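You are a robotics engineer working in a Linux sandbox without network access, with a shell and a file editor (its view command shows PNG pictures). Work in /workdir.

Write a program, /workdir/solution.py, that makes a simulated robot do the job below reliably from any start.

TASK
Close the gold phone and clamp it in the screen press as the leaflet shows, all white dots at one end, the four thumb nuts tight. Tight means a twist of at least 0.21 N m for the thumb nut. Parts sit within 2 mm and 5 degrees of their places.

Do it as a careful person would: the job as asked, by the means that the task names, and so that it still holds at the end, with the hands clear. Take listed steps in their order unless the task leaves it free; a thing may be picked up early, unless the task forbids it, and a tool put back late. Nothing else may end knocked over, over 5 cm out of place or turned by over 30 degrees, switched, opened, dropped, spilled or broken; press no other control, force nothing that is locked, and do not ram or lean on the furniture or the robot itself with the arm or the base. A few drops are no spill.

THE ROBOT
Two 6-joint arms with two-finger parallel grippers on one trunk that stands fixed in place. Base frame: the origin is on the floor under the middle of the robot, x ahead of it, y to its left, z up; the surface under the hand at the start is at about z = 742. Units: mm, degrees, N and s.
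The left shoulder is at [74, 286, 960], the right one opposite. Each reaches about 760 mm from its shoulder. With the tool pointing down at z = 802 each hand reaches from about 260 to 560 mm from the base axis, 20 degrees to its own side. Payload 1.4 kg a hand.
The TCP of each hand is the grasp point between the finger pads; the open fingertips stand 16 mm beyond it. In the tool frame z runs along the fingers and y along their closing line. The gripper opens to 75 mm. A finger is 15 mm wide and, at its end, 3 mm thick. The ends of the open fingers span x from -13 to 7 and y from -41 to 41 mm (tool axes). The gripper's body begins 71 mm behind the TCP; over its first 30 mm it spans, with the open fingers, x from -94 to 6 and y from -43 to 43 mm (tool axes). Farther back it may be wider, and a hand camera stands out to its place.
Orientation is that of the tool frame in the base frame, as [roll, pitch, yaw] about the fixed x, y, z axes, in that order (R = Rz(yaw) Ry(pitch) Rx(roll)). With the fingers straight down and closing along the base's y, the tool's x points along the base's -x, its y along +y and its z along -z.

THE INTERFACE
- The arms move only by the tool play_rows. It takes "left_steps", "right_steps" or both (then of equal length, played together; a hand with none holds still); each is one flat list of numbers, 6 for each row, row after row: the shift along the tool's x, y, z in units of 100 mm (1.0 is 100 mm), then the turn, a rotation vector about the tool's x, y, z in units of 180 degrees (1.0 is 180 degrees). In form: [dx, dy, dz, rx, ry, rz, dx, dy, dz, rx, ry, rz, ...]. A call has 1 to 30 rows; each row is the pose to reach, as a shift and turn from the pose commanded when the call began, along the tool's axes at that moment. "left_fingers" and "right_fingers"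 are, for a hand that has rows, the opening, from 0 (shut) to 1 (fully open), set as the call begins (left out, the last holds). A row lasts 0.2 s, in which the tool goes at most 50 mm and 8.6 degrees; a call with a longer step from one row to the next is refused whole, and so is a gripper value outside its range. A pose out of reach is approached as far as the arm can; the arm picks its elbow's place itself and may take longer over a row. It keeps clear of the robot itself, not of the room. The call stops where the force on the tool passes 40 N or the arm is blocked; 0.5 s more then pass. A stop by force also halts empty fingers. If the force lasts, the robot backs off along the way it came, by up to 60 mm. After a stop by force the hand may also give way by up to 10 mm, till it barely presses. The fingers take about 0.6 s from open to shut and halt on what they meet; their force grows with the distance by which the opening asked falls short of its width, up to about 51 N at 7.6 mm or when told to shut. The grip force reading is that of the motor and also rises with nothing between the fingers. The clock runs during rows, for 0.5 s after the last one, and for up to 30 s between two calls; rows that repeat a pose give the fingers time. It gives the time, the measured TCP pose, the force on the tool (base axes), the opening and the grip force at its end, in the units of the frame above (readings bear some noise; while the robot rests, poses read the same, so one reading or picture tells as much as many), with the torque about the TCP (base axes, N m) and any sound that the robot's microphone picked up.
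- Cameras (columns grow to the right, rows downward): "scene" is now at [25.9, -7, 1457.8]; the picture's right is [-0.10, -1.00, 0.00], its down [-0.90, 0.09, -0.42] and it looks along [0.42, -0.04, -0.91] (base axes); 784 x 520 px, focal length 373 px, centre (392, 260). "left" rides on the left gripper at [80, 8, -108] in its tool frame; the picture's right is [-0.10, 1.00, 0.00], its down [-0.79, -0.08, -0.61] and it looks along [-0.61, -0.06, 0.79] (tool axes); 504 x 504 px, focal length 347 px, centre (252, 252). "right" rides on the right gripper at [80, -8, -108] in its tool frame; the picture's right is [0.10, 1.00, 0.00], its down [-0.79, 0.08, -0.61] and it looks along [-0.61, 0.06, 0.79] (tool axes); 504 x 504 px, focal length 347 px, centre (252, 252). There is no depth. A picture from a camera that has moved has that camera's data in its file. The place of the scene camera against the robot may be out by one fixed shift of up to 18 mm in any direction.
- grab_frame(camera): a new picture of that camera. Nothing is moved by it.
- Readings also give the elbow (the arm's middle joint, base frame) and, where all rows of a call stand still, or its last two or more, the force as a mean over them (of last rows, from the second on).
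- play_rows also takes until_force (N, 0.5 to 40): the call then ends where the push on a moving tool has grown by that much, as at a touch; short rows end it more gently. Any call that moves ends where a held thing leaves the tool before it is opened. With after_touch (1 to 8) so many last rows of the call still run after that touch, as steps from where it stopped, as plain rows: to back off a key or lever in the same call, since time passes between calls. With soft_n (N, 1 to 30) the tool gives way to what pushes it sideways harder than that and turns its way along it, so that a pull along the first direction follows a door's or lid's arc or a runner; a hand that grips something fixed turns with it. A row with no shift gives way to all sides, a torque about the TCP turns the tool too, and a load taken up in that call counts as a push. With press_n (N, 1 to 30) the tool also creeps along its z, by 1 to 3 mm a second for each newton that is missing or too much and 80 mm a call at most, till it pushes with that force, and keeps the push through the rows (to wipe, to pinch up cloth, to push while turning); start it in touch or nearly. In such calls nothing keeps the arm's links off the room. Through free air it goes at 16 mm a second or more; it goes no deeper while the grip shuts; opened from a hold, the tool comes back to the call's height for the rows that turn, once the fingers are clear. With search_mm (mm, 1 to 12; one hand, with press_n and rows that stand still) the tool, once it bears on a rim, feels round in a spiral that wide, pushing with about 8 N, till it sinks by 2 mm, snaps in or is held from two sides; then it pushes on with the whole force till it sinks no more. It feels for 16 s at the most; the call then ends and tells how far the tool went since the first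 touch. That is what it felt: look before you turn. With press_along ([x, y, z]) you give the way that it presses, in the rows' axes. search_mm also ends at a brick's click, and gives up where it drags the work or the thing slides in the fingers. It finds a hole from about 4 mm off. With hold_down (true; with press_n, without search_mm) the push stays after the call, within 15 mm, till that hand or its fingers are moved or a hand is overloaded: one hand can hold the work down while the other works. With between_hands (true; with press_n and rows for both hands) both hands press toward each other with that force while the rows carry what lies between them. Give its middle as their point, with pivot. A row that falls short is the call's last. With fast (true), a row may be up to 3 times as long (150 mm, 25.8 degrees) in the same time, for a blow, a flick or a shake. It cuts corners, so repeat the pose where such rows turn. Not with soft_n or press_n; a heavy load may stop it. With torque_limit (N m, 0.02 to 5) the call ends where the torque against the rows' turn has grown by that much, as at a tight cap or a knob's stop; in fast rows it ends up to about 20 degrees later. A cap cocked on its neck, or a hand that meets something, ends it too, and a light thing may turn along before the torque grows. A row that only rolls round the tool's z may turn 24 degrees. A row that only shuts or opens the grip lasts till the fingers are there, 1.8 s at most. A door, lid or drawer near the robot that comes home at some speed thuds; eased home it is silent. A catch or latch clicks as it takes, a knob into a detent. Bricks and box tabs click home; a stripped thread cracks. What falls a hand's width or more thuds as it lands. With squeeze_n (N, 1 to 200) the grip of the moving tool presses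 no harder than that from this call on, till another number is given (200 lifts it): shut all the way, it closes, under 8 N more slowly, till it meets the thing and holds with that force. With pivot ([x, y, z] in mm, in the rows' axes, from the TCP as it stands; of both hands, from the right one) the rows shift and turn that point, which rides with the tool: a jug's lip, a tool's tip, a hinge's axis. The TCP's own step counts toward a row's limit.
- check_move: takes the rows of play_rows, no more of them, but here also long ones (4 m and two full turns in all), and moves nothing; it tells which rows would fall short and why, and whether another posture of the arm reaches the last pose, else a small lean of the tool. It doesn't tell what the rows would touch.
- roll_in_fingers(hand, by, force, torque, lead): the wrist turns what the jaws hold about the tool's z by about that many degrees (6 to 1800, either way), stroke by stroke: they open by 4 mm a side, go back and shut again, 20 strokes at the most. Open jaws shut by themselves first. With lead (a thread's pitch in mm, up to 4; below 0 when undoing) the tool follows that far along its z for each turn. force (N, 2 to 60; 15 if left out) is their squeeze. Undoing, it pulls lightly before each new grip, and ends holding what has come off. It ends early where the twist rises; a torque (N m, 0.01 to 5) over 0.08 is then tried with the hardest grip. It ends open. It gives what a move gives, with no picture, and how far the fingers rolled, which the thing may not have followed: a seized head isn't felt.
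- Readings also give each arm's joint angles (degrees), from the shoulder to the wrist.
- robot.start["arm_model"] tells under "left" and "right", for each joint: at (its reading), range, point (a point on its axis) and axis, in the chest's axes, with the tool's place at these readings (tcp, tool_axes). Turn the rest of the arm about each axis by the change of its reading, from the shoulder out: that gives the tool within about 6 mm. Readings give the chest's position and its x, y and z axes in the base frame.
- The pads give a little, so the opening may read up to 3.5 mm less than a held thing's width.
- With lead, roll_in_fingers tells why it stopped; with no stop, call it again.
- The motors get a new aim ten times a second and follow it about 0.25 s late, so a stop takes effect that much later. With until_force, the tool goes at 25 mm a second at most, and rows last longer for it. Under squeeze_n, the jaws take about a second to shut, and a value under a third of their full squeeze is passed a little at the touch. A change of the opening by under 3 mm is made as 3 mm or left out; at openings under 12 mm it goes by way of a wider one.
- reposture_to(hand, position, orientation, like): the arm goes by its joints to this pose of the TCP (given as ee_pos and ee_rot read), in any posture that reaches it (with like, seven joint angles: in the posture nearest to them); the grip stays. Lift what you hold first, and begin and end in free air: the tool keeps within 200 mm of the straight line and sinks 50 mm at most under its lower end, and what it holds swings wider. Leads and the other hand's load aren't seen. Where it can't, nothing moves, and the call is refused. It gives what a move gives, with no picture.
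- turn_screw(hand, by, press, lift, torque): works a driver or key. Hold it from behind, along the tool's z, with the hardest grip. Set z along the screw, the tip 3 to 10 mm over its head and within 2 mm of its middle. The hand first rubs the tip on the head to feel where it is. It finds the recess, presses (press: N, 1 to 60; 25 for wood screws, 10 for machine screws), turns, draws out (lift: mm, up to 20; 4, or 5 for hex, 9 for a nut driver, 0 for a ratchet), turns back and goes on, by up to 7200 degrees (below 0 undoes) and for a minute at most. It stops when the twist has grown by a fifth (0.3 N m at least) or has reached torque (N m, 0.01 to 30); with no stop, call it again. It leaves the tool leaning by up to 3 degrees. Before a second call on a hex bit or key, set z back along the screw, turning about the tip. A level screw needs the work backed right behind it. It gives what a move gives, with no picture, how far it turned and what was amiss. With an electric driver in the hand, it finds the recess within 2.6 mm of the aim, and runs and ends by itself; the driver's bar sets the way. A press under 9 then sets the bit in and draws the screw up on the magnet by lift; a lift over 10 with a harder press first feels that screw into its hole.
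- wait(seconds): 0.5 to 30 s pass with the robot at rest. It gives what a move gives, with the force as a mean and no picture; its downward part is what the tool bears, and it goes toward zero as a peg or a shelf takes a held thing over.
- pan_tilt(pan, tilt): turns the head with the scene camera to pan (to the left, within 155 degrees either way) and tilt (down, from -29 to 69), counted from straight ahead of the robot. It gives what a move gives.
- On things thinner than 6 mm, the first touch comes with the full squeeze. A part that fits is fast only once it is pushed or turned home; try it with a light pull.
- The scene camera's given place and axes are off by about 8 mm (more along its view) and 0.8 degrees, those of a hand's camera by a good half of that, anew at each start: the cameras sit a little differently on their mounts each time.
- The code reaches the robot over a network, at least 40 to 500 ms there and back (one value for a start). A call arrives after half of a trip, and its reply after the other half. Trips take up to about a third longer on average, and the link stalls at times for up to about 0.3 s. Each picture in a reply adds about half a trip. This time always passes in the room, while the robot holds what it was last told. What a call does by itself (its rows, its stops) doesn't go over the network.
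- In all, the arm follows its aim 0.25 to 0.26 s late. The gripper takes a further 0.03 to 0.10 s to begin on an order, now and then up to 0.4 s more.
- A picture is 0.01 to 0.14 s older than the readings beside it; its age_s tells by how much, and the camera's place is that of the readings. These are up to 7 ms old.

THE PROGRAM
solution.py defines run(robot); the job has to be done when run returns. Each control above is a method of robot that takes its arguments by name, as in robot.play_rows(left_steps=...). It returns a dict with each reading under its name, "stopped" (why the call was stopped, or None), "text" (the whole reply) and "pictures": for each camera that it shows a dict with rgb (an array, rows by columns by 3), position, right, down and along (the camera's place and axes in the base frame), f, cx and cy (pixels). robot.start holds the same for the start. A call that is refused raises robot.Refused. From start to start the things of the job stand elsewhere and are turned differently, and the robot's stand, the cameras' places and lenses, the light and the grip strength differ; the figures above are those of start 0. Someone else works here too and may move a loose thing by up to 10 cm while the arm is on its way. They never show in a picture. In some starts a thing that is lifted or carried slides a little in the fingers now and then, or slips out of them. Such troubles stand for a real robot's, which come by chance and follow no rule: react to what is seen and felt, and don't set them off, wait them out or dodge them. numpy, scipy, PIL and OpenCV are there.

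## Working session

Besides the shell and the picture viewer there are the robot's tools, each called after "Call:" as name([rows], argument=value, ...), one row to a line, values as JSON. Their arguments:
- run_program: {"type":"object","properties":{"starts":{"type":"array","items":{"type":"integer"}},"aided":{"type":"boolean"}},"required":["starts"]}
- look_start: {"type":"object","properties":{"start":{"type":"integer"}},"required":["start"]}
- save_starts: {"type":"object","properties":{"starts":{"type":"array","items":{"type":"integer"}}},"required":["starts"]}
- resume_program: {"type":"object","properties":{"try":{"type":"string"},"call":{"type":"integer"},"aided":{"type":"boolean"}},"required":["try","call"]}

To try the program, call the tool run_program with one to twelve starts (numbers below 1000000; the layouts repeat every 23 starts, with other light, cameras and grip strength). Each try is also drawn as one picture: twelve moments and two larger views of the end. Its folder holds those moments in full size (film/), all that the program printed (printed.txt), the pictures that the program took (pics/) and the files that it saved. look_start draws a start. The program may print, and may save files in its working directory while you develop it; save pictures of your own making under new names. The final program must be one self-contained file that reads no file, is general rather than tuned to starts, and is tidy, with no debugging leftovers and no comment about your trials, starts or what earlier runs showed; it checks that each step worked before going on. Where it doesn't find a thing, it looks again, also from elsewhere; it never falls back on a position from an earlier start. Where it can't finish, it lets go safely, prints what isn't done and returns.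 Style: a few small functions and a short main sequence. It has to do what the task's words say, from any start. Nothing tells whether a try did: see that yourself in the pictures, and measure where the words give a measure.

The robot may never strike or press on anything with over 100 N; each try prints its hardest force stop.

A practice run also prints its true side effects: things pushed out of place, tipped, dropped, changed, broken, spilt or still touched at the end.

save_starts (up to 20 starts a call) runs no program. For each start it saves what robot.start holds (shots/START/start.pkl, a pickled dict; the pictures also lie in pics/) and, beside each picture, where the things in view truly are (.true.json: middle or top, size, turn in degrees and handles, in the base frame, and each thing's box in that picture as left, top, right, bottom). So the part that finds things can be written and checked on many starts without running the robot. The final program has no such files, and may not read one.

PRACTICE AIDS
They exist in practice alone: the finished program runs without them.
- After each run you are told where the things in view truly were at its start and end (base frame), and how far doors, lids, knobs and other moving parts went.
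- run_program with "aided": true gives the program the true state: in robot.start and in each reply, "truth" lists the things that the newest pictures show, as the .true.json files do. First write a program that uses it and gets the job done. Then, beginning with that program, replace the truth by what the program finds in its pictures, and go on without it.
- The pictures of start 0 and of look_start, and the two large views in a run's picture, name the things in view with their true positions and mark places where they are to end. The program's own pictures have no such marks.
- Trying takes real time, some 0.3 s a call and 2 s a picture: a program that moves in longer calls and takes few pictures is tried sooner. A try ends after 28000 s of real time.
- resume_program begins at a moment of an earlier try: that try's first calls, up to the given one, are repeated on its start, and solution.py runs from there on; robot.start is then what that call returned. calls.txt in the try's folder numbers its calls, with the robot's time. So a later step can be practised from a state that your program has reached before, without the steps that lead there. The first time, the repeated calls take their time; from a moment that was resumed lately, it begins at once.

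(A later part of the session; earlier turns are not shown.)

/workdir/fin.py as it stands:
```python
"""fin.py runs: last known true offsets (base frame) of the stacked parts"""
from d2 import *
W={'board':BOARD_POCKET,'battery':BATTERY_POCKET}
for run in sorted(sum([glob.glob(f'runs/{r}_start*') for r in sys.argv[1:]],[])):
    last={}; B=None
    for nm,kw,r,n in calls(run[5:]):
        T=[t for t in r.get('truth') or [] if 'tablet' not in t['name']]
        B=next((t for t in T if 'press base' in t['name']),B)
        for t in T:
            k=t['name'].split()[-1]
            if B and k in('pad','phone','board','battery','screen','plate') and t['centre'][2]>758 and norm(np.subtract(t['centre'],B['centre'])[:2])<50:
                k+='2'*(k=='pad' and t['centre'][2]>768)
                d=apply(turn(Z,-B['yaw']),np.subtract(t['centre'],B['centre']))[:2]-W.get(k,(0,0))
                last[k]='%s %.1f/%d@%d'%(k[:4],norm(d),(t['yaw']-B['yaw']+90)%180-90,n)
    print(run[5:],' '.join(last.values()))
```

Call:
run_program(starts=[69,70,72,73,74,75,76,77,78,79,82,83], aided=true)

```text
start 69: the program ran to its end; ended at 1588 s after 972 calls; force stops 0; side effects: none; picture: runs/043_start69/film.png
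truly, at the start (base frame, mm): screen press base middle [466.0, 72.0, 770.0], turned -66.0 degrees; pressing pad middle [201.0, 60.0, 744.0], turned -45.0 degrees; open gold phone middle [592.0, -31.0, 745.0], turned 53.0 degrees; small logic board middle [487.0, -309.0, 744.0], turned -64.0 degrees; narrow silver battery middle [465.0, -212.0, 744.0], turned 163.0 degrees; small phone screen middle [647.0, -95.0, 751.0], turned 45.0 degrees; pressing pad middle [373.0, -59.0, 744.0], turned 108.0 degrees; press plate middle [332.0, 198.0, 756.0], turned 45.0 degrees; thumb nut middle [493.0, -138.0, 749.0], turned 6.0 degrees; thumb nut middle [538.0, -168.0, 749.0], turned 140.0 degrees; thumb nut middle [532.0, -271.0, 749.0], turned -129.0 degrees; thumb nut middle [307.0, 21.0, 749.0], turned 98.0 degrees; tablet battery middle [255.0, 304.0, 745.0], turned -45.0 degrees; tablet battery middle [198.0, 361.0, 745.0], turned -45.0 degrees; press leaflet middle [591.0, 265.0, 873.0], turned -48.0 degrees
truly, at the end (base frame, mm): screen press base middle [466.0, 72.0, 770.0], turned -66.0 degrees; press plate middle [466.0, 72.0, 791.0], turned 114.0 degrees; thumb nut middle [396.0, 120.0, 790.0], turned 19.0 degrees; thumb nut middle [479.0, 156.0, 790.0], turned 136.0 degrees; thumb nut middle [454.0, -12.0, 790.0], turned -80.0 degrees; thumb nut middle [536.0, 24.0, 790.0], turned 110.0 degrees; tablet battery middle [198.0, 361.0, 745.0], turned -45.0 degrees; tablet battery middle [255.0, 304.0, 745.0], turned -45.0 degrees; tablet main board middle [152.0, 258.0, 751.0], turned -45.0 degrees; open tablet middle [57.0, 467.0, 755.0], turned -45.0 degrees; tablet leaflet middle [218.0, 628.0, 873.0], turned -45.0 degrees; press leaflet middle [591.0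, 265.0, 873.0], turned -48.0 degrees

start 70: the program ran to its end; ended at 940 s after 568 calls; force stops 0; side effects: none; picture: runs/043_start70/film.png
truly, at the start (base frame, mm): screen press base middle [533.0, 276.0, 770.0], turned -10.0 degrees; pressing pad middle [270.0, 258.0, 744.0], turned -46.0 degrees; open gold phone middle [654.0, 180.0, 745.0], turned 45.0 degrees; small logic board middle [415.0, 37.0, 744.0], turned -52.0 degrees; narrow silver battery middle [476.0, 98.0, 744.0], turned 18.0 degrees; small phone screen middle [718.0, 117.0, 751.0], turned 45.0 degrees; pressing pad middle [388.0, 175.0, 744.0], turned -51.0 degrees; press plate middle [403.0, 410.0, 756.0], turned 45.0 degrees; thumb nut middle [527.0, 46.0, 749.0], turned 100.0 degrees; thumb nut middle [634.0, 54.0, 749.0], turned -8.0 degrees; thumb nut middle [574.0, -47.0, 749.0], turned -21.0 degrees; thumb nut middle [283.0, 338.0, 749.0], turned -47.0 degrees; shield can middle [194.0, 392.0, 744.0], turned -45.0 degrees; tablet main board middle [223.0, 470.0, 751.0], turned -45.0 degrees; tablet battery middle [325.0, 516.0, 745.0], turned -45.0 degrees; tablet battery middle [269.0, 573.0, 745.0], turned -45.0 degrees
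truly, at the end (base frame, mm): screen press base middle [533.0, 276.0, 770.0], turned -10.0 degrees; press plate middle [533.0, 275.0, 791.0], turned 170.0 degrees; thumb nut middle [527.0, 46.0, 749.0], turned 100.0 degrees; thumb nut middle [634.0, 54.0, 749.0], turned -8.0 degrees; thumb nut middle [574.0, -47.0, 749.0], turned -21.0 degrees; thumb nut middle [612.0, 307.0, 794.0], turned -32.0 degrees; shield can middle [194.0, 392.0, 744.0], turned -45.0 degrees; tablet main board middle [223.0, 470.0, 751.0], turned -45.0 degrees; tablet battery middle [325.0, 516.0, 745.0], turned -45.0 degrees; tablet battery middle [269.0, 573.0, 745.0], turned -45.0 degrees; small camera middle [-7.0, 516.0, 745.0], turned -45.0 degrees; open tablet middle [127.0, 679.0, 755.0], turned -45.0 degrees
Stopped: the left arm: stopped in row 9 (left hand): the held thing left the tool; the commanded pose is now the measured one. Not done: a nut, a nut, a nut, a nut, tightening the nuts

start 72: the program ran to its end; ended at 1486 s after 997 calls; force stops 0; side effects: none; picture: runs/043_start72/film.png
truly, at the start (base frame, mm): screen press base middle [559.0, 240.0, 770.0], turned -44.0 degrees; pressing pad middle [269.0, 190.0, 744.0], turned -49.0 degrees; open gold phone middle [643.0, 99.0, 745.0], turned 43.0 degrees; small logic board middle [539.0, 36.0, 744.0], turned 117.0 degrees; narrow silver battery middle [568.0, -88.0, 744.0], turned -140.0 degrees; small phone screen middle [712.0, 46.0, 751.0], turned 43.0 degrees; pressing pad middle [402.0, 106.0, 744.0], turned 36.0 degrees; press plate middle [367.0, 298.0, 756.0], turned 47.0 degrees; thumb nut middle [451.0, 36.0, 749.0], turned -142.0 degrees; thumb nut middle [500.0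, -64.0, 749.0], turned -179.0 degrees; thumb nut middle [623.0, -31.0, 749.0], turned -152.0 degrees; thumb nut middle [447.0, 216.0, 749.0], turned -28.0 degrees; shield can middle [194.0, 322.0, 744.0], turned -45.0 degrees; tablet main board middle [223.0, 400.0, 751.0], turned -45.0 degrees; tablet battery middle [325.0, 445.0, 745.0], turned -45.0 degrees; tablet battery middle [269.0, 502.0, 745.0], turned -45.0 degrees
truly, at the end (base frame, mm): screen press base middle [559.0, 240.0, 770.0], turned -45.0 degrees; press plate middle [558.0, 240.0, 791.0], turned 135.0 degrees; thumb nut middle [642.0, 221.0, 790.0], turned -149.0 degrees; thumb nut middle [476.0, 258.0, 790.0], turned -177.0 degrees; thumb nut middle [578.0, 157.0, 790.0], turned -141.0 degrees; thumb nut middle [539.0, 322.0, 790.0], turned -66.0 degrees; tablet main board middle [223.0, 400.0, 751.0], turned -45.0 degrees; shield can middle [194.0, 322.0, 744.0], turned -45.0 degrees; tablet battery middle [269.0, 502.0, 745.0], turned -45.0 degrees; tablet battery middle [325.0, 445.0, 745.0], turned -45.0 degrees; open tablet middle [127.0, 608.0, 755.0], turned -45.0 degrees; tablet speaker middle [4.0, 527.0, 745.0], turned -45.0 degrees; tablet leaflet middle [289.0, 770.0, 873.0], turned -45.0 degrees

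start 73: the program ran to its end; ended at 2029 s after 1210 calls; force stops 0; side effects: none; picture: runs/043_start73/film.png
truly, at the start (base frame, mm): screen press base middle [509.0, 54.0, 770.0], turned -2.0 degrees; pressing pad middle [269.0, 62.0, 744.0], turned -44.0 degrees; open gold phone middle [646.0, -40.0, 745.0], turned 39.0 degrees; small logic board middle [467.0, -130.0, 744.0], turned 67.0 degrees; narrow silver battery middle [573.0, -198.0, 744.0], turned 126.0 degrees; small phone screen middle [702.0, -102.0, 751.0], turned 42.0 degrees; pressing pad middle [371.0, -45.0, 744.0], turned 138.0 degrees; press plate middle [403.0, 198.0, 756.0], turned 45.0 degrees; thumb nut middle [574.0, -121.0, 749.0], turned 131.0 degrees; thumb nut middle [550.0, -266.0, 749.0], turned -62.0 degrees; thumb nut middle [661.0, -197.0, 749.0], turned -31.0 degrees; thumb nut middle [333.0, 86.0, 749.0], turned 134.0 degrees; shield can middle [194.0, 180.0, 744.0], turned -45.0 degrees; tablet main board middle [223.0, 258.0, 751.0], turned -45.0 degrees; tablet battery middle [325.0, 304.0, 745.0], turned -45.0 degrees; tablet battery middle [269.0, 361.0, 745.0], turned -45.0 degrees
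truly, at the end (base frame, mm): screen press base middle [509.0, 54.0, 770.0], turned -2.0 degrees; press plate middle [509.0, 54.0, 791.0], turned -1.0 degrees; thumb nut middle [582.0, 97.0, 790.0], turned 153.0 degrees; thumb nut middle [438.0, 101.0, 790.0], turned -50.0 degrees; thumb nut middle [580.0, 7.0, 790.0], turned -20.0 degrees; thumb nut middle [436.0, 11.0, 790.0], turned 121.0 degrees; open tablet middle [127.0, 467.0, 755.0], turned -45.0 degrees; tablet battery middle [269.0, 361.0, 745.0], turned -45.0 degrees; tablet main board middle [223.0, 258.0, 751.0], turned -45.0 degrees; tablet battery middle [325.0, 304.0, 745.0], turned -45.0 degrees; tablet leaflet middle [289.0, 628.0, 873.0], turned -45.0 degrees; shield can middle [194.0, 180.0, 744.0], turned -45.0 degrees

start 74: the program ran to its end; ended at 1488 s after 866 calls; force stops 0; side effects: none; picture: runs/043_start74/film.png
truly, at the start (base frame, mm): screen press base middle [494.0, 186.0, 770.0], turned 136.0 degrees; pressing pad middle [247.0, 148.0, 744.0], turned -42.0 degrees; open gold phone middle [621.0, 77.0, 745.0], turned 38.0 degrees; small logic board middle [697.0, -43.0, 744.0], turned -95.0 degrees; narrow silver battery middle [398.0, -40.0, 744.0], turned 44.0 degrees; small phone screen middle [682.0, 11.0, 751.0], turned 45.0 degrees; pressing pad middle [389.0, 75.0, 744.0], turned -68.0 degrees; press plate middle [368.0, 304.0, 756.0], turned 45.0 degrees; thumb nut middle [484.0, -24.0, 749.0], turned 63.0 degrees; thumb nut middle [575.0, -59.0, 749.0], turned 115.0 degrees; thumb nut middle [451.0, -71.0, 749.0], turned 94.0 degrees; thumb nut middle [271.0, 231.0, 749.0], turned -165.0 degrees; tablet battery middle [290.0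, 410.0, 745.0], turned -45.0 degrees; tablet main board middle [187.0, 364.0, 751.0], turned -45.0 degrees; tablet battery middle [233.0, 467.0, 745.0], turned -45.0 degrees; press leaflet middle [691.0, 331.0, 873.0], turned -44.0 degrees
truly, at the end (base frame, mm): screen press base middle [494.0, 186.0, 770.0], turned 136.0 degrees; pressing pad middle [494.0, 187.0, 760.0], turned -44.0 degrees; press plate middle [493.0, 186.0, 791.0], turned 136.0 degrees; thumb nut middle [411.0, 204.0, 790.0], turned 67.0 degrees; thumb nut middle [577.0, 168.0, 790.0], turned 126.0 degrees; thumb nut middle [515.0, 104.0, 790.0], turned 97.0 degrees; thumb nut middle [474.0, 269.0, 790.0], turned -162.0 degrees; tablet main board middle [187.0, 364.0, 751.0], turned -45.0 degrees; tablet battery middle [233.0, 467.0, 745.0], turned -45.0 degrees; tablet battery middle [290.0, 410.0, 745.0], turned -45.0 degrees; open tablet middle [92.0, 573.0, 755.0], turned -45.0 degrees; tablet leaflet middle [254.0, 734.0, 873.0], turned -45.0 degrees

start 75: the program ran to its end; ended at 1623 s after 1016 calls; force stops 0; side effects: none; picture: runs/043_start75/film.png
truly, at the start (base frame, mm): screen press base middle [450.0, 239.0, 770.0], turned 56.0 degrees; pressing pad middle [230.0, 230.0, 744.0], turned -45.0 degrees; open gold phone middle [617.0, 145.0, 745.0], turned 39.0 degrees; small logic board middle [691.0, 13.0, 743.0], turned -119.0 degrees; narrow silver battery middle [518.0, 101.0, 744.0], turned -52.0 degrees; small phone screen middle [674.0, 86.0, 751.0], turned 43.0 degrees; pressing pad middle [339.0, 120.0, 744.0], turned -45.0 degrees; press plate middle [368.0, 375.0, 756.0], turned 45.0 degrees; thumb nut middle [450.0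, 74.0, 749.0], turned 98.0 degrees; thumb nut middle [537.0, 5.0, 749.0], turned 69.0 degrees; thumb nut middle [504.0, -41.0, 749.0], turned -158.0 degrees; thumb nut middle [258.0, 299.0, 749.0], turned -87.0 degrees; tablet main board middle [187.0, 435.0, 751.0], turned -45.0 degrees; tablet battery middle [290.0, 481.0, 745.0], turned -45.0 degrees; tablet battery middle [233.0, 537.0, 745.0], turned -45.0 degrees; press leaflet middle [687.0, 376.0, 873.0], turned -44.0 degrees
truly, at the end (base frame, mm): screen press base middle [449.0, 239.0, 770.0], turned 56.0 degrees; pressing pad middle [450.0, 239.0, 760.0], turned 56.0 degrees; press plate middle [450.0, 239.0, 791.0], turned 56.0 degrees; thumb nut middle [452.0, 324.0, 790.0], turned 108.0 degrees; thumb nut middle [447.0, 154.0, 790.0], turned 59.0 degrees; thumb nut middle [372.0, 204.0, 790.0], turned -177.0 degrees; thumb nut middle [527.0, 274.0, 790.0], turned -162.0 degrees; tablet main board middle [187.0, 435.0, 751.0], turned -45.0 degrees; tablet battery middle [290.0, 481.0, 745.0], turned -45.0 degrees; tablet battery middle [233.0, 537.0, 745.0], turned -45.0 degrees; open tablet middle [92.0, 643.0, 755.0], turned -45.0 degrees; tablet speaker middle [-32.0, 562.0, 745.0], turned -45.0 degrees; tablet leaflet middle [254.0, 805.0, 873.0], turned -45.0 degrees

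start 76: the program ran to its end; ended at 1572 s after 894 calls; force stops 0; side effects: none; picture: runs/043_start76/film.png
truly, at the start (base frame, mm): screen press base middle [425.0, 54.0, 770.0], turned -45.0 degrees; pressing pad middle [230.0, 88.0, 744.0], turned -45.0 degrees; open gold phone middle [624.0, 2.0, 745.0], turned 46.0 degrees; small logic board middle [510.0, -215.0, 744.0], turned -72.0 degrees; narrow silver battery middle [483.0, -124.0, 744.0], turned 11.0 degrees; small phone screen middle [678.0, -51.0, 751.0], turned 44.0 degrees; pressing pad middle [390.0, -86.0, 744.0], turned 150.0 degrees; press plate middle [365.0, 229.0, 756.0], turned 43.0 degrees; thumb nut middle [455.0, -170.0, 749.0], turned -93.0 degrees; thumb nut middle [533.0, -62.0, 749.0], turned 110.0 degrees; thumb nut middle [636.0, -181.0, 747.0], turned 84.0 degrees; thumb nut middle [271.0, 150.0, 749.0], turned -117.0 degrees; tablet main board middle [187.0, 293.0, 751.0], turned -45.0 degrees; tablet battery middle [290.0, 339.0, 745.0], turned -45.0 degrees; tablet battery middle [233.0, 396.0, 745.0], turned -45.0 degrees; press leaflet middle [686.0, 259.0, 873.0], turned -44.0 degrees
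truly, at the end (base frame, mm): screen press base middle [425.0, 55.0, 770.0], turned -45.0 degrees; press plate middle [425.0, 55.0, 791.0], turned -45.0 degrees; thumb nut middle [343.0, 74.0, 790.0], turned 90.0 degrees; thumb nut middle [407.0, 137.0, 790.0], turned 107.0 degrees; thumb nut middle [444.0, -28.0, 790.0], turned -69.0 degrees; thumb nut middle [508.0, 35.0, 790.0], turned -121.0 degrees; tablet battery middle [233.0, 396.0, 745.0], turned -45.0 degrees; tablet main board middle [187.0, 293.0, 751.0], turned -45.0 degrees; tablet battery middle [290.0, 339.0, 745.0], turned -45.0 degrees; open tablet middle [92.0, 502.0, 755.0], turned -45.0 degrees; tablet leaflet middle [254.0, 664.0, 873.0], turned -45.0 degrees

start 77: the program ran to its end; ended at 1275 s after 757 calls; force stops 0; side effects: none; picture: runs/043_start77/film.png
truly, at the start (base frame, mm): screen press base middle [428.0, 255.0, 770.0], turned -56.0 degrees; pressing pad middle [357.0, 147.0, 744.0], turned -48.0 degrees; open gold phone middle [544.0, 153.0, 745.0], turned 38.0 degrees; small logic board middle [457.0, -118.0, 744.0], turned 22.0 degrees; narrow silver battery middle [350.0, 9.0, 744.0], turned 62.0 degrees; small phone screen middle [609.0, 93.0, 751.0], turned 45.0 degrees; pressing pad middle [269.0, 120.0, 744.0], turned -45.0 degrees; press plate middle [295.0, 384.0, 756.0], turned 46.0 degrees; thumb nut middle [466.0, 69.0, 749.0], turned -64.0 degrees; thumb nut middle [415.0, -29.0, 749.0], turned -167.0 degrees; thumb nut middle [467.0, 0.0, 749.0], turned -146.0 degrees; thumb nut middle [212.0, 239.0, 749.0], turned 91.0 degrees; tablet battery middle [219.0, 481.0, 745.0], turned -45.0 degrees; press leaflet middle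 [671.0, 364.0, 873.0], turned -45.0 degrees
truly, at the end (base frame, mm): screen press base middle [428.0, 256.0, 770.0], turned -56.0 degrees; press plate middle [427.0, 256.0, 791.0], turned 123.0 degrees; thumb nut middle [505.0, 221.0, 790.0], turned -48.0 degrees; thumb nut middle [425.0, 340.0, 790.0], turned -152.0 degrees; thumb nut middle [351.0, 290.0, 790.0], turned 24.0 degrees; thumb nut middle [431.0, 171.0, 790.0], turned -62.0 degrees; tablet battery middle [219.0, 481.0, 745.0], turned -45.0 degrees; tablet battery middle [163.0, 537.0, 745.0], turned -45.0 degrees; open tablet middle [21.0, 643.0, 755.0], turned -45.0 degrees; tablet leaflet middle [183.0, 805.0, 873.0], turned -45.0 degrees

start 78: the program ran to its end; ended at 1575 s after 937 calls; force stops 0; side effects: none; picture: runs/043_start78/film.png
truly, at the start (base frame, mm): screen press base middle [542.0, 121.0, 770.0], turned 32.0 degrees; pressing pad middle [265.0, 124.0, 744.0], turned -45.0 degrees; open gold phone middle [654.0, 39.0, 745.0], turned 45.0 degrees; small logic board middle [455.0, 26.0, 744.0], turned 175.0 degrees; narrow silver battery middle [464.0, -58.0, 744.0], turned -23.0 degrees; small phone screen middle [718.0, -25.0, 751.0], turned 45.0 degrees; pressing pad middle [375.0, 14.0, 744.0], turned -45.0 degrees; press plate middle [420.0, 253.0, 756.0], turned 42.0 degrees; thumb nut middle [492.0, -20.0, 749.0], turned -69.0 degrees; thumb nut middle [528.0, -108.0, 749.0], turned -5.0 degrees; thumb nut middle [583.0, -40.0, 749.0], turned -135.0 degrees; thumb nut middle [370.0, 119.0, 749.0], turned -55.0 degrees; shield can middle [194.0, 251.0, 744.0], turned -45.0 degrees; tablet main board middle [223.0, 329.0, 751.0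], turned -45.0 degrees; tablet battery middle [325.0, 375.0, 745.0], turned -45.0 degrees; tablet battery middle [269.0, 431.0, 745.0], turned -45.0 degrees
truly, at the end (base frame, mm): screen press base middle [543.0, 121.0, 770.0], turned 32.0 degrees; press plate middle [543.0, 120.0, 791.0], turned 32.0 degrees; thumb nut middle [505.0, 44.0, 790.0], turned -78.0 degrees; thumb nut middle [627.0, 120.0, 790.0], turned 3.0 degrees; thumb nut middle [458.0, 121.0, 790.0], turned -162.0 degrees; thumb nut middle [580.0, 197.0, 790.0], turned 53.0 degrees; tablet main board middle [223.0, 329.0, 751.0], turned -45.0 degrees; tablet battery middle [269.0, 431.0, 745.0], turned -45.0 degrees; tablet battery middle [325.0, 375.0, 745.0], turned -45.0 degrees; shield can middle [194.0, 251.0, 744.0], turned -45.0 degrees; open tablet middle [127.0, 537.0, 755.0], turned -45.0 degrees; tablet leaflet middle [289.0, 699.0, 873.0], turned -45.0 degrees

start 79: the program ran to its end; ended at 1486 s after 952 calls; force stops 0; side effects: none; picture: runs/043_start79/film.png
truly, at the start (base frame, mm): screen press base middle [507.0, 141.0, 770.0], turned 59.0 degrees; pressing pad middle [236.0, 171.0, 744.0], turned -43.0 degrees; open gold phone middle [619.0, 74.0, 745.0], turned 45.0 degrees; small logic board middle [518.0, -152.0, 744.0], turned 46.0 degrees; narrow silver battery middle [473.0, -95.0, 744.0], turned -140.0 degrees; small phone screen middle [674.0, 15.0, 751.0], turned 47.0 degrees; pressing pad middle [348.0, 63.0, 744.0], turned -55.0 degrees; press plate middle [424.0, 315.0, 756.0], turned -46.0 degrees; thumb nut middle [422.0, -20.0, 749.0], turned -28.0 degrees; thumb nut middle [563.0, -6.0, 749.0], turned 127.0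 degrees; thumb nut middle [548.0, -102.0, 749.0], turned 105.0 degrees; thumb nut middle [347.0, 183.0, 749.0], turned 68.0 degrees; tablet battery middle [290.0, 410.0, 745.0], turned -45.0 degrees; tablet main board middle [187.0, 364.0, 751.0], turned -45.0 degrees; tablet battery middle [233.0, 467.0, 745.0], turned -45.0 degrees; press leaflet middle [697.0, 308.0, 873.0], turned -48.0 degrees
truly, at the end (base frame, mm): screen press base middle [507.0, 141.0, 770.0], turned 59.0 degrees; press plate middle [507.0, 141.0, 791.0], turned -122.0 degrees; thumb nut middle [508.0, 57.0, 790.0], turned 131.0 degrees; thumb nut middle [583.0, 180.0, 790.0], turned 135.0 degrees; thumb nut middle [431.0, 103.0, 790.0], turned 89.0 degrees; thumb nut middle [506.0, 226.0, 790.0], turned 14.0 degrees; tablet main board middle [187.0, 364.0, 751.0], turned -45.0 degrees; tablet battery middle [233.0, 467.0, 745.0], turned -45.0 degrees; tablet battery middle [290.0, 410.0, 745.0], turned -45.0 degrees; open tablet middle [92.0, 573.0, 755.0], turned -45.0 degrees; tablet leaflet middle [254.0, 734.0, 873.0], turned -45.0 degrees

start 82: the program ran to its end; ended at 1326 s after 893 calls; force stops 0; side effects: none; picture: runs/043_start82/film.png
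truly, at the start (base frame, mm): screen press base middle [469.0, 211.0, 770.0], turned -13.0 degrees; pressing pad middle [203.0, 186.0, 744.0], turned -44.0 degrees; open gold phone middle [596.0, 106.0, 745.0], turned 49.0 degrees; small logic board middle [387.0, 96.0, 744.0], turned 94.0 degrees; narrow silver battery middle [298.0, 188.0, 744.0], turned 137.0 degrees; small phone screen middle [647.0, 46.0, 751.0], turned 45.0 degrees; pressing pad middle [325.0, 85.0, 744.0], turned -66.0 degrees; press plate middle [325.0, 339.0, 756.0], turned 47.0 degrees; thumb nut middle [532.0, 18.0, 749.0], turned 9.0 degrees; thumb nut middle [439.0, 56.0, 749.0], turned -54.0 degrees; thumb nut middle [521.0, -163.0, 747.0], turned 107.0 degrees; thumb nut middle [240.0, 247.0, 749.0], turned 143.0 degrees; tablet battery middle [255.0, 445.0, 745.0], turned -45.0 degrees; tablet main board middle [152.0, 400.0, 751.0], turned -45.0 degrees; tablet battery middle [198.0, 502.0, 745.0], turned -45.0 degrees; press leaflet middle [674.0, 342.0, 873.0], turned -45.0 degrees
truly, at the end (base frame, mm): screen press base middle [469.0, 211.0, 770.0], turned -13.0 degrees; press plate middle [468.0, 212.0, 791.0], turned -13.0 degrees; thumb nut middle [389.0, 184.0, 790.0], turned 6.0 degrees; thumb nut middle [549.0, 239.0, 790.0], turned -80.0 degrees; thumb nut middle [529.0, 152.0, 790.0], turned 110.0 degrees; thumb nut middle [409.0, 271.0, 790.0], turned 157.0 degrees; tablet main board middle [152.0, 400.0, 751.0], turned -45.0 degrees; tablet battery middle [255.0, 445.0, 745.0], turned -45.0 degrees; tablet battery middle [198.0, 502.0, 745.0], turned -45.0 degrees; open tablet middle [57.0, 608.0, 755.0], turned -45.0 degrees; tablet leaflet middle [218.0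, 770.0, 873.0], turned -45.0 degrees

start 83: the program ran to its end; ended at 1727 s after 851 calls; force stops 0; side effects: none; picture: runs/043_start83/film.png
truly, at the start (base frame, mm): screen press base middle [479.0, 247.0, 770.0], turned -44.0 degrees; pressing pad middle [230.0, 230.0, 744.0], turned -45.0 degrees; open gold phone middle [623.0, 148.0, 745.0], turned 52.0 degrees; small logic board middle [600.0, -56.0, 744.0], turned 128.0 degrees; narrow silver battery middle [520.0, -47.0, 744.0], turned 68.0 degrees; small phone screen middle [681.0, 86.0, 751.0], turned 46.0 degrees; pressing pad middle [363.0, 138.0, 744.0], turned -64.0 degrees; press plate middle [367.0, 374.0, 756.0], turned 44.0 degrees; thumb nut middle [490.0, 42.0, 749.0], turned 110.0 degrees; thumb nut middle [537.0, 92.0, 749.0], turned -32.0 degrees; thumb nut middle [565.0, 41.0, 749.0], turned 112.0 degrees; thumb nut middle [288.0, 266.0, 749.0], turned -170.0 degrees; tablet main board middle [187.0, 435.0, 751.0], turned -45.0 degrees; tablet battery middle [290.0, 481.0, 745.0], turned -45.0 degrees; tablet battery middle [233.0, 537.0, 745.0], turned -45.0 degrees; antenna block middle [11.0, 520.0, 745.0], turned -45.0 degrees
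truly, at the end (base frame, mm): screen press base middle [479.0, 247.0, 770.0], turned -44.0 degrees; press plate middle [479.0, 248.0, 791.0], turned 136.0 degrees; thumb nut middle [396.0, 265.0, 790.0], turned 142.0 degrees; thumb nut middle [459.0, 329.0, 790.0], turned 120.0 degrees; thumb nut middle [499.0, 164.0, 790.0], turned 117.0 degrees; thumb nut middle [562.0, 229.0, 790.0], turned -82.0 degrees; tablet main board middle [187.0, 435.0, 751.0], turned -45.0 degrees; tablet battery middle [290.0, 481.0, 745.0], turned -45.0 degrees; tablet battery middle [233.0, 537.0, 745.0], turned -45.0 degrees; open tablet middle [92.0, 643.0, 755.0], turned -45.0 degrees; tablet speaker middle [-32.0, 562.0, 745.0], turned -45.0 degrees; tablet leaflet middle [254.0, 805.0, 873.0], turned -45.0 degrees
```

```bash
cd /workdir; grep TROUBLE runs/043_start*/log.txt | cut -c1-170; python3 fin.py 043 2>&1 | tail -40; cat s/j_nuts.py
```

```text
runs/043_start70/log.txt:[340 550s] TROUBLE the plate is not where it was
runs/043_start70/log.txt:[435 707s] TROUBLE the left arm: out of reach
runs/043_start70/log.txt:[505 829s] TROUBLE the left arm: stopped in row 1 (left hand): the held thing left the tool; the commanded pose is now the measured one
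runs/043_start70/log.txt:[526 866s] TROUBLE the left arm: out of reach
runs/043_start70/log.txt:[561 928s] TROUBLE the left arm: stopped in row 9 (left hand): the held thing left the tool; the commanded pose is now the measured one
runs/043_start73/log.txt:[178 303s] TROUBLE the right arm: stopped in row 6 (right hand): the held thing left the tool; the commanded pose is now the measured one
runs/043_start74/log.txt:[97 178s] TROUBLE the left arm: stopped in row 8 (left hand): the held thing left the tool; the commanded pose is now the measured one
runs/043_start74/log.txt:[163 304s] TROUBLE the board has to be taken another way
runs/043_start76/log.txt:[61 123s] TROUBLE the phone is not where it was
runs/043_start76/log.txt:[69 137s] TROUBLE the phone is not where it was
runs/043_start76/log.txt:[600 1116s] TROUBLE the nut does not go down
runs/043_start82/log.txt:[402 616s] TROUBLE the nut does not go down
043_start69 pad2 0.0/0@971 pad 0.0/0@971 phon 0.0/0@971 boar 0.8/0@971 batt 0.3/0@971 scre 0.0/0@971 plat 0.0/0@972
043_start70 pad2 2.0/-1@568 pad 0.0/0@568 phon 0.0/0@568 boar 0.9/0@568 batt 0.6/0@568 scre 2.0/-1@568 plat 1.0/0@568
043_start72 pad2 0.0/1@997 pad 0.0/0@996 phon 1.0/0@996 boar 0.5/1@996 batt 0.2/0@997 scre 1.0/0@996 plat 1.0/0@997
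043_start73 pad2 1.4/1@1209 pad 0.0/0@1209 phon 0.0/0@1209 boar 0.6/1@1209 batt 1.2/0@1209 scre 0.0/1@1209 plat 0.0/1@1210
043_start74 pad2 0.0/0@865 pad 1.0/0@865 phon 1.0/0@865 boar 0.9/0@866 batt 1.2/0@865 scre 1.0/0@865 plat 1.0/0@866
043_start75 pad2 1.0/0@1016 pad 1.0/0@1016 phon 0.0/0@1016 boar 0.3/1@1015 batt 0.5/0@1016 scre 0.0/0@1015 plat 1.0/0@1016
043_start76 pad2 1.4/0@893 pad 0.0/0@893 phon 1.4/0@893 boar 0.8/0@893 batt 0.9/0@893 scre 1.0/0@893 plat 0.0/0@894
043_start77 pad2 0.0/-1@757 pad 0.0/0@757 phon 0.0/-1@757 boar 0.8/0@756 batt 0.5/0@757 scre 1.0/0@757 plat 1.0/-1@757
043_start78 pad2 1.0/0@936 pad 1.0/0@936 phon 1.0/0@936 boar 0.9/0@936 batt 0.6/0@936 scre 1.0/0@936 plat 1.0/0@937
043_start79 pad2 1.0/0@951 pad 1.0/0@951 phon 1.0/-1@951 boar 1.1/0@951 batt 0.3/0@951 scre 1.0/-1@951 plat 0.0/-1@952
043_start82 pad2 0.0/0@893 pad 1.0/0@414 phon 0.0/0@414 boar 0.4/1@414 batt 0.7/0@414 scre 1.0/0@414 plat 1.4/0@893
043_start83 pad2 1.0/0@851 pad 0.0/0@851 phon 0.0/0@851 boar 1.1/0@850 batt 1.0/0@850 scre 1.0/0@851 plat 1.0/0@851


# ---------------------------------------------------------------- thumb nuts

PITCH, THREAD_START, NEARLY_HOME = 1.25, 48.5, 6 * 360 - 15
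NUT_OPENING, NUT_CORNERS, STROKE_STEP = 42.0, 26.0, 7.5
TIGHT, TAUT = 0.34, 0.08


def plan_strokes(bench, nut, spans):
    """The arm and its holds round a nut, clockwise, that make the longest and easiest stroke of these."""
    options = []
    for arm, lean in itertools.product(bench.arms, (8.0, 16.0, 24.0, 32.0)):
        azimuths = bearing_of(arm.side, nut.pose[:3, 3]) - heading(nut.pose) - STROKE_STEP * np.arange(-15, 16)
        holds = leaning_holds(0.0, 6.0, azimuths, lean)
        cost = strain(arm, obstacles(bench, arm, nut), nut.pose @ holds, NUT_OPENING, 10) + 0.3 * is_parked(arm)
        options += [((1 + cost[a:a + count + 1].mean() + lean / 60) / count, arm, holds[a:a + count + 1])
                    for count in np.int64(np.divide(spans, STROKE_STEP)) for a in range(len(cost) - count)]
    cost, arm, holds = min(options, key=lambda option: option[0])
    dev_log("strokes", cost, arm.side, len(holds), 180 - tilt(holds[0]))  #DEV
    if not np.isfinite(cost):
        raise Trouble("a nut cannot be reached")
    return arm, holds


def reach_nut(bench, arm, nut, hold):
    park(bench, arm.other)
    if abs(arm.opening - NUT_OPENING) > 3:
        arm.grip(NUT_OPENING)
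    travel(bench, arm, raised(arm, nut.pose @ hold, LIFT))
    bench.base.doubt((1, 1, 0, 0, 0, 1))
    bench.look(arm, nut)
    check_press(bench)
    arm.steer(nut.pose @ hold, 2, 1.2)


def wind(nut, degrees):
    nut.wound += degrees
    nut.local = nut.local @ shift(z=-PITCH * degrees / 360)


def turned_since(arm, start):
    return (10 - heading(arm.tool.pose @ inv(start))) % 360 - 10


def stroke(arm, nut, degrees):
    """Grips a nut lightly and turns it clockwise; the first stroke presses it onto the thread."""
    start, (swing, press) = arm.tool.pose, (23, 1) if nut.wound else (12, 3)
    angles = np.linspace(0, -degrees - 1, int(degrees / swing) + 2)[1:]
    path = arm.solve(shift(z=-press) @ nut.pose @ turn(Z, angles) @ hold_of(arm, nut))
    try:
        arm.follow(np.clip(path, JOINT_LOW, JOINT_HIGH), 60, swing + 1, **arm.fingers_to(0, 20))
    finally:
        wind(nut, turned_since(arm, start) * is_holding(arm, nut))
        dev_log("stroke", degrees, nut.wound, arm.opening, arm.twist, arm.miss(arm.frames(path[-1])[-1]), dev_truth(arm.robot, nut))  #DEV
    if not is_holding(arm, nut):
        raise Trouble("a nut was not gripped")
    arm.own_twist += 0.1 * np.clip(arm.twist, -0.1, 0.1)


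def swing_back(arm, nut, holds):
    path = arm.solve(shift(z=1) @ nut.pose @ holds[::3])
    arm.follow(path[path[:, 5] < max(arm.joints[5] - 5, path[1, 5])][::-1], 60, 24, **arm.fingers_to(NUT_OPENING))
    arm.steer(nut.pose @ holds[0], 2.5, 2)


def check_height(bench, arm, nut):
    """Takes back counted turns which a nut is seen not to have made."""
    nut.forget(1.0, (0.1, 0.1, 1.5, 0.1, 0.1, 0.1))
    bench.look(arm, nut)
    behind = nut.error[2, 3]
    dev_log("  behind", behind, nut.match)  #DEV
    nut.forget(1.0, (0.1, 0.1, 0.3, 0.1, 0.1, 0.1))
    if behind > 1.5:
        wind(nut, -min(nut.wound, (behind - 0.7) * 360 / PITCH))


def run_down(bench, nut):
    """Winds a nut down until it is nearly home. Any farther, and it would tilt the plate."""
    arm, holds = plan_strokes(bench, nut, (45, 90, 135, 180, 225))
    reach_nut(bench, arm, nut, holds[0])
    for _ in range(60):
        stroke(arm, nut, np.clip(NEARLY_HOME - nut.wound, 5, STROKE_STEP * (len(holds) - 1)))
        if nut.wound > NEARLY_HOME - 12:
            check_height(bench, arm, nut)
        if nut.wound > NEARLY_HOME - 12:
            withdraw(arm, **arm.fingers_to(NUT_OPENING))
            return True
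        swing_back(arm, nut, holds)
    raise Trouble("a nut does not run down")


def grip_flats(arm, nut, holds):
    """Takes the hardest grip, a little farther round if the fingers met the nut's corners."""
    arm.grip(0)
    if arm.opening > NUT_CORNERS:
        arm.grip(NUT_OPENING)
        arm.steer(nut.pose @ holds[3], 2, 1.2)
        arm.grip(0)
    if not is_holding(arm, nut):
        raise Trouble("a nut was not gripped")


def tighten(bench, nut, most):
    """Turns a nut in small steps until the wrist feels it tight. Tells by how many degrees it gave way."""
    arm, holds = plan_strokes(bench, nut, (45, most + 30))
    reach_nut(bench, arm, nut, holds[0])
    grip_flats(arm, nut, holds)
    slack, hold, angle = arm.tool.pose, hold_of(arm, nut), 0.0
    while arm.twist < TIGHT and angle < STROKE_STEP * (len(holds) - 4):
        if arm.twist < TAUT:
            slack = arm.tool.pose
        angle += 0.7 + 5 * (TIGHT - max(arm.twist, -TAUT))
        arm.play([arm.solve(shift(z=1) @ nut.pose @ turn(Z, -angle) @ hold)])
        dev_log("  twist", arm.twist, heading(arm.tool.pose), arm.opening, arm.miss(nut.pose @ holds[0])[2], dev_truth(arm.robot, nut))  #DEV
    given = max(1.0, turned_since(arm, slack)) if arm.twist >= TIGHT else most
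    dev_log("tightened", given, arm.twist, arm.opening, arm.own_twist, "low", arm.miss(nut.pose @ holds[0])[2])  #DEV
    withdraw(arm, **arm.fingers_to(NUT_OPENING))
    dev_mark(bench, "tight")  #DEV
    return given


def fit_nut(bench, nut, stud):
    fit(bench, nut, bench.base, Seat((*stud, THREAD_START), guides=8, play=2.2))
    nut.hang(bench.base, shift(*stud, THREAD_START), (0.1, 0.1, 0.3, 0.1, 0.1, 0.1))
    persist(bench, bench.base, lambda _: run_down(bench, nut), 4)
    dev_mark(bench, "run down")  #DEV


def tighten_all(bench, nuts):
    """Tightens the nuts crosswise, a little at a time, until a whole round finds each one tight."""
    for most in (30, 45, 60, 90, 90, 90, 90, 90):
        if max(persist(bench, bench.base, lambda _: tighten(bench, nut, most), 4) for nut in nuts) < 6:
            return
    raise Trouble("the nuts do not stay tight")
```

```bash
cd /workdir && cat s/e_arm.py; W=200 ./lg.sh 043_start70 440 570 | tail -70
```

```text
# ---------------------------------------------------------------- arms

FRICTION = np.array([0.28, 1.0, 0.6, 0.7, 0.62, 0.5])
JOINT_SIGMAS = (1.0, 1.5, 2.0, 3.5, 3.5, 3.5)
SLACK = (0.6, 0.6, 0.6, 0.15, 0.15, 0.15)
PARKED = {"left": (35.0, -16.0, 104.0, 92.0, 0.0, 0.0), "right": (24.0, -22.0, 98.0, 92.0, 0.0, 0.0)}
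STIFFNESS = np.array([24.4, 24.4, 24.4, 3.0, 3.0, 3.0])
IDLE = FRICTION * 0.3
ROUGHNESS = (0.12, 0.1, 0.2, 0.1, 0.06, 0.03)
HEED = np.array([1, 1, 0.5, 0.4, 0.4, 0.8])
FULL_OPENING, LEAST_BEND = 75.0, 18.0


def camera_pose(picture):
    u, _, v = np.linalg.svd(np.stack([picture["right"], picture["down"], picture["along"]], 1))
    return from_axes(u @ v, picture["position"])


class Arm:
    """One arm: its readings, its learnt errors and its basic moves."""

    def __init__(self, robot, side, room):
        self.robot, self.side, self.links, self.other = robot, side, [], None
        self.hold, self.weight, self.own_twist = np.eye(4), 0.0, 0.09
        joint_sigmas = [(0.3, 0.3, 0.3, *(0.1 + sigma * np.eye(3)[axis])) for axis, sigma in zip(AXES, JOINT_SIGMAS)]
        for sigma in ((6, 6, 6, 0.7, 0.7, 0.7), *joint_sigmas, SLACK):
            self.links.append(Node(room.belief, (self.links or [room])[-1], np.eye(4), sigma))
        self.tool = self.links[-1]
        self.tool.shape = PALM
        self.fingers = [Node(room.belief, self.tool, np.eye(4), (0.1, 0.15, 0.1, 0.1, 0.1, 0.1), FINGERS[way])
                        for way in (1, -1)]
        self.read(robot.start)
        mount = inv(self.measured) @ camera_pose(robot.start["pictures"][side])
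        self.camera = Node(room.belief, self.tool, mount, (3, 3, 5, 0.4, 0.4, 0.4))
        self.command, self.pictured, self.adrift = self.measured, self.joints, False

    def read(self, reply):
        axes = Rotation.from_euler("xyz", reply[self.side + "_ee_rot"], degrees=True).as_matrix()
        self.measured = from_axes(axes, reply[self.side + "_ee_pos"])
        self.joints = joints_for(self.side, self.measured)
        self.opening = reply[self.side + "_gripper_width"]
        self.twist = reply[self.side + "_torque"][2] - self.own_twist
        for link, step in zip(self.links, self.steps(self.joints)):
            link.local = step
        for node, way in zip(self.fingers, (1, -1)):
            node.local = shift(y=way * self.opening / 2)

    @property
    def aim(self):
        return joints_for(self.side, self.command)

    @property
    def offsets(self):
        return np.array([to_twist(link.error)[3 + axis] for link, axis in zip(self.links[1:], AXES)])

    def lost_reach(self, joints):
        """Near full stretch, the errors of the joints cost some reach."""
        stretch = 1 / np.sin(np.radians(np.maximum(joints[..., 2], LEAST_BEND) / 2))
        return 0.0073 * (stretch * self.offsets[1:4].sum()) ** 2

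    def steps(self, joints):
        return link_steps(self.side, joints, FOREARM - self.lost_reach(joints))

    def frames(self, joints):
        """Where the links truly are at these joint readings."""
        return chained(step @ link.error for step, link in zip(self.steps(joints), self.links))

    def solve(self, poses, rounds=6):
        """The joint readings at which the tool is truly at these poses."""
        nominal, offsets = poses, self.offsets
        for _ in range(rounds):
            joints = joints_for(self.side, nominal, LEAST_BEND + offsets[2])
            nominal = tool_pose(self.side, joints) @ inv(self.frames(joints - offsets)[-1]) @ poses
        return joints_for(self.side, nominal, LEAST_BEND + offsets[2]) - offsets

    def rest(self):
        self.read(self.robot.wait(seconds=0.5))

    def arrive(self, reply, command):
        """Takes in the reply to a move. After a stop, the robot's aim is only roughly known."""
        self.read(reply)
        self.command, self.adrift = command, bool(reply["stopped"]) or "out of reach" in reply["text"]
        if self.adrift:
            self.other.read(reply)
            self.command, self.other.command = self.measured, self.other.measured
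            why = reply["stopped"] or "out of reach"
            raise (Bump if "force" in why or "blocked" in why else Trouble)(f"the {self.side} arm: {why}")

    def renew_aim(self):
        """Sends the arm to where it is, which makes its aim known again."""
        reply = self.robot.wait(seconds=1)
        self.read(reply)
        self.command = self.measured
        position, orientation, like = (reply[f"{self.side}_{name}"] for name in ("ee_pos", "ee_rot", "joint angles"))
        with contextlib.suppress(self.robot.Refused):
            reply = self.robot.reposture_to(hand=self.side, position=position, orientation=orientation, like=like)
            self.arrive(reply, self.command)

    def play(self, path, **options):
        """Plays joint angles as rows."""
        poses = tool_pose(self.side, np.clip(path, JOINT_LOW - 3, JOINT_HIGH + 2))
        for first in range(0, len(poses), 30):
            part = poses[first:first + 30]
            rows = np.array([to_twist(step) for step in inv(self.command) @ part]) / np.repeat((100, 180), 3)
            self.arrive(self.robot.play_rows(**{self.side + "_steps": rows.ravel().tolist()}, **options), part[-1])

    def spaced(self, waypoints, pace, swing=7.5):
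        """Fills in joint angles so that the tool goes at most `pace` mm and `swing` degrees a row."""
        path = []
        for a, b in zip(waypoints, waypoints[1:]):
            poses = tool_pose(self.side, np.linspace(a, b, 5))
            steps = 4 * np.array([to_twist(step) for step in inv(poses[:-1]) @ poses[1:]])
            count = int(max(norm(steps[:, :3], axis=1).max() / pace, norm(steps[:, 3:], axis=1).max() / swing)) + 1
            path += list(np.linspace(a, b, count + 1)[1:])

    def follow(self, waypoints, pace=35.0, swing=7.5, **options):
        """Moves through joint angles, aiming ahead of each joint by most of what its friction holds it back."""
        path = self.spaced([self.joints, *waypoints], pace, swing)
        ahead = path + self.sag() + 0.7 * FRICTION * np.clip(np.diff([self.joints, *path], axis=0) / 0.1, -1, 1)
        fast = swing > 8
        rows = self.spaced([self.aim, *ahead], *((140, 25.5) if fast else (48, 8.4)))
        self.play([self.aim, *rows] if "squeeze_n" in options else rows, fast=fast, **options)

    def miss(self, pose):
        """Shift and turn, in the room's axes, from where the tool truly is to a pose."""
        tool = self.tool.pose
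        return np.r_[pose[:3, 3] - tool[:3, 3], to_twist(pose @ inv(tool))[3:]]

    def lever(self):
        """The tool's shift and turn for a degree of each joint."""
        return 10 * np.array([self.miss(pose) for pose in self.frames(self.joints + 0.1 * np.eye(6))[-1]]).T

    def sag(self):
        """How far the aim has to lead the joints to bear the weight in the hand."""
        return self.weight * self.lever()[2] / STIFFNESS

    def ease(self, joints):
        self.play(joints + np.outer((0.55, 0.2, 0), self.aim - joints))

    def correction(self, miss):
        """Joint changes that make up for a miss with as few joints as will do, since each one sticks and slips."""
        used = combinations(*[(0, 1)] * 6).T
        levers, wanted = self.lever() * HEED[:, None] * used[:, None], (miss * HEED)[:, None]
        changes = np.linalg.solve(levers.swapaxes(1, 2) @ levers + 0.2 * np.eye(6), levers.swapaxes(1, 2) @ wanted)
        cost = ((levers @ changes - wanted) ** 2 + 0.2 * changes ** 2).sum((1, 2)) + used @ ROUGHNESS
        return changes[cost.argmin(), :, 0]

    def steer(self, pose, beside, above, tries=10):
        """Goes straight to a pose and corrects the aim until the readings agree, within these margins."""
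        if norm(self.miss(pose) * (1, 1, 1, 3, 3, 3)) > 7:
            self.follow([self.solve(pose)], pace=5)
        for _ in range(tries):
            miss = self.miss(pose)
            dev_log("    steer", miss)  #DEV
            if norm(np.delete(miss * HEED, Z)) < beside and abs(miss[Z]) < above:
                return
            change, lag = self.correction(np.clip(miss, -4, 4)), self.aim - self.joints - self.sag()
            way = np.sign(change.round(6))
            lag = np.where(way, way * np.maximum(way * lag, 0.6 * FRICTION) + 0.8 * change, np.clip(lag, -IDLE, IDLE))
            self.ease(self.joints + self.sag() + np.clip(lag, -FRICTION - 1.2, FRICTION + 1.2))

    def fingers_to(self, opening, squeeze=200.0):
        return {self.side + "_fingers": min(1.0, opening / FULL_OPENING), "squeeze_n": squeeze}

    def grip(self, opening, squeeze=200.0):
        self.play([self.aim], **self.fingers_to(opening, squeeze))
[505 829s] STOPPED stopped in row 1 (left hand): the held thing left the tool; the commanded pose is now the measured one
[505 829s] TROUBLE the left arm: stopped in row 1 (left hand): the held thing left the tool; the commanded pose is now the measured one
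[505 829s] MARK trouble
[512 840s] strokes 0.11 left 19 32.00
[526 866s] TEXT left hand out of reach, approached as far as the arm can: row 1 (row 1: the arm can't take that pose from this posture; short by 0.0 mm and 3.0 degrees)
[526 866s] TROUBLE the left arm: out of reach
[526 866s] MARK trouble
[533 878s] strokes 0.11 left 19 32.00
[561 928s] STOPPED stopped in row 9 (left hand): the held thing left the tool; the commanded pose is now the measured one
[561 928s] TROUBLE the left arm: stopped in row 9 (left hand): the held thing left the tool; the commanded pose is now the measured one
[561 928s] MARK trouble
[568 940s] MARK end
```

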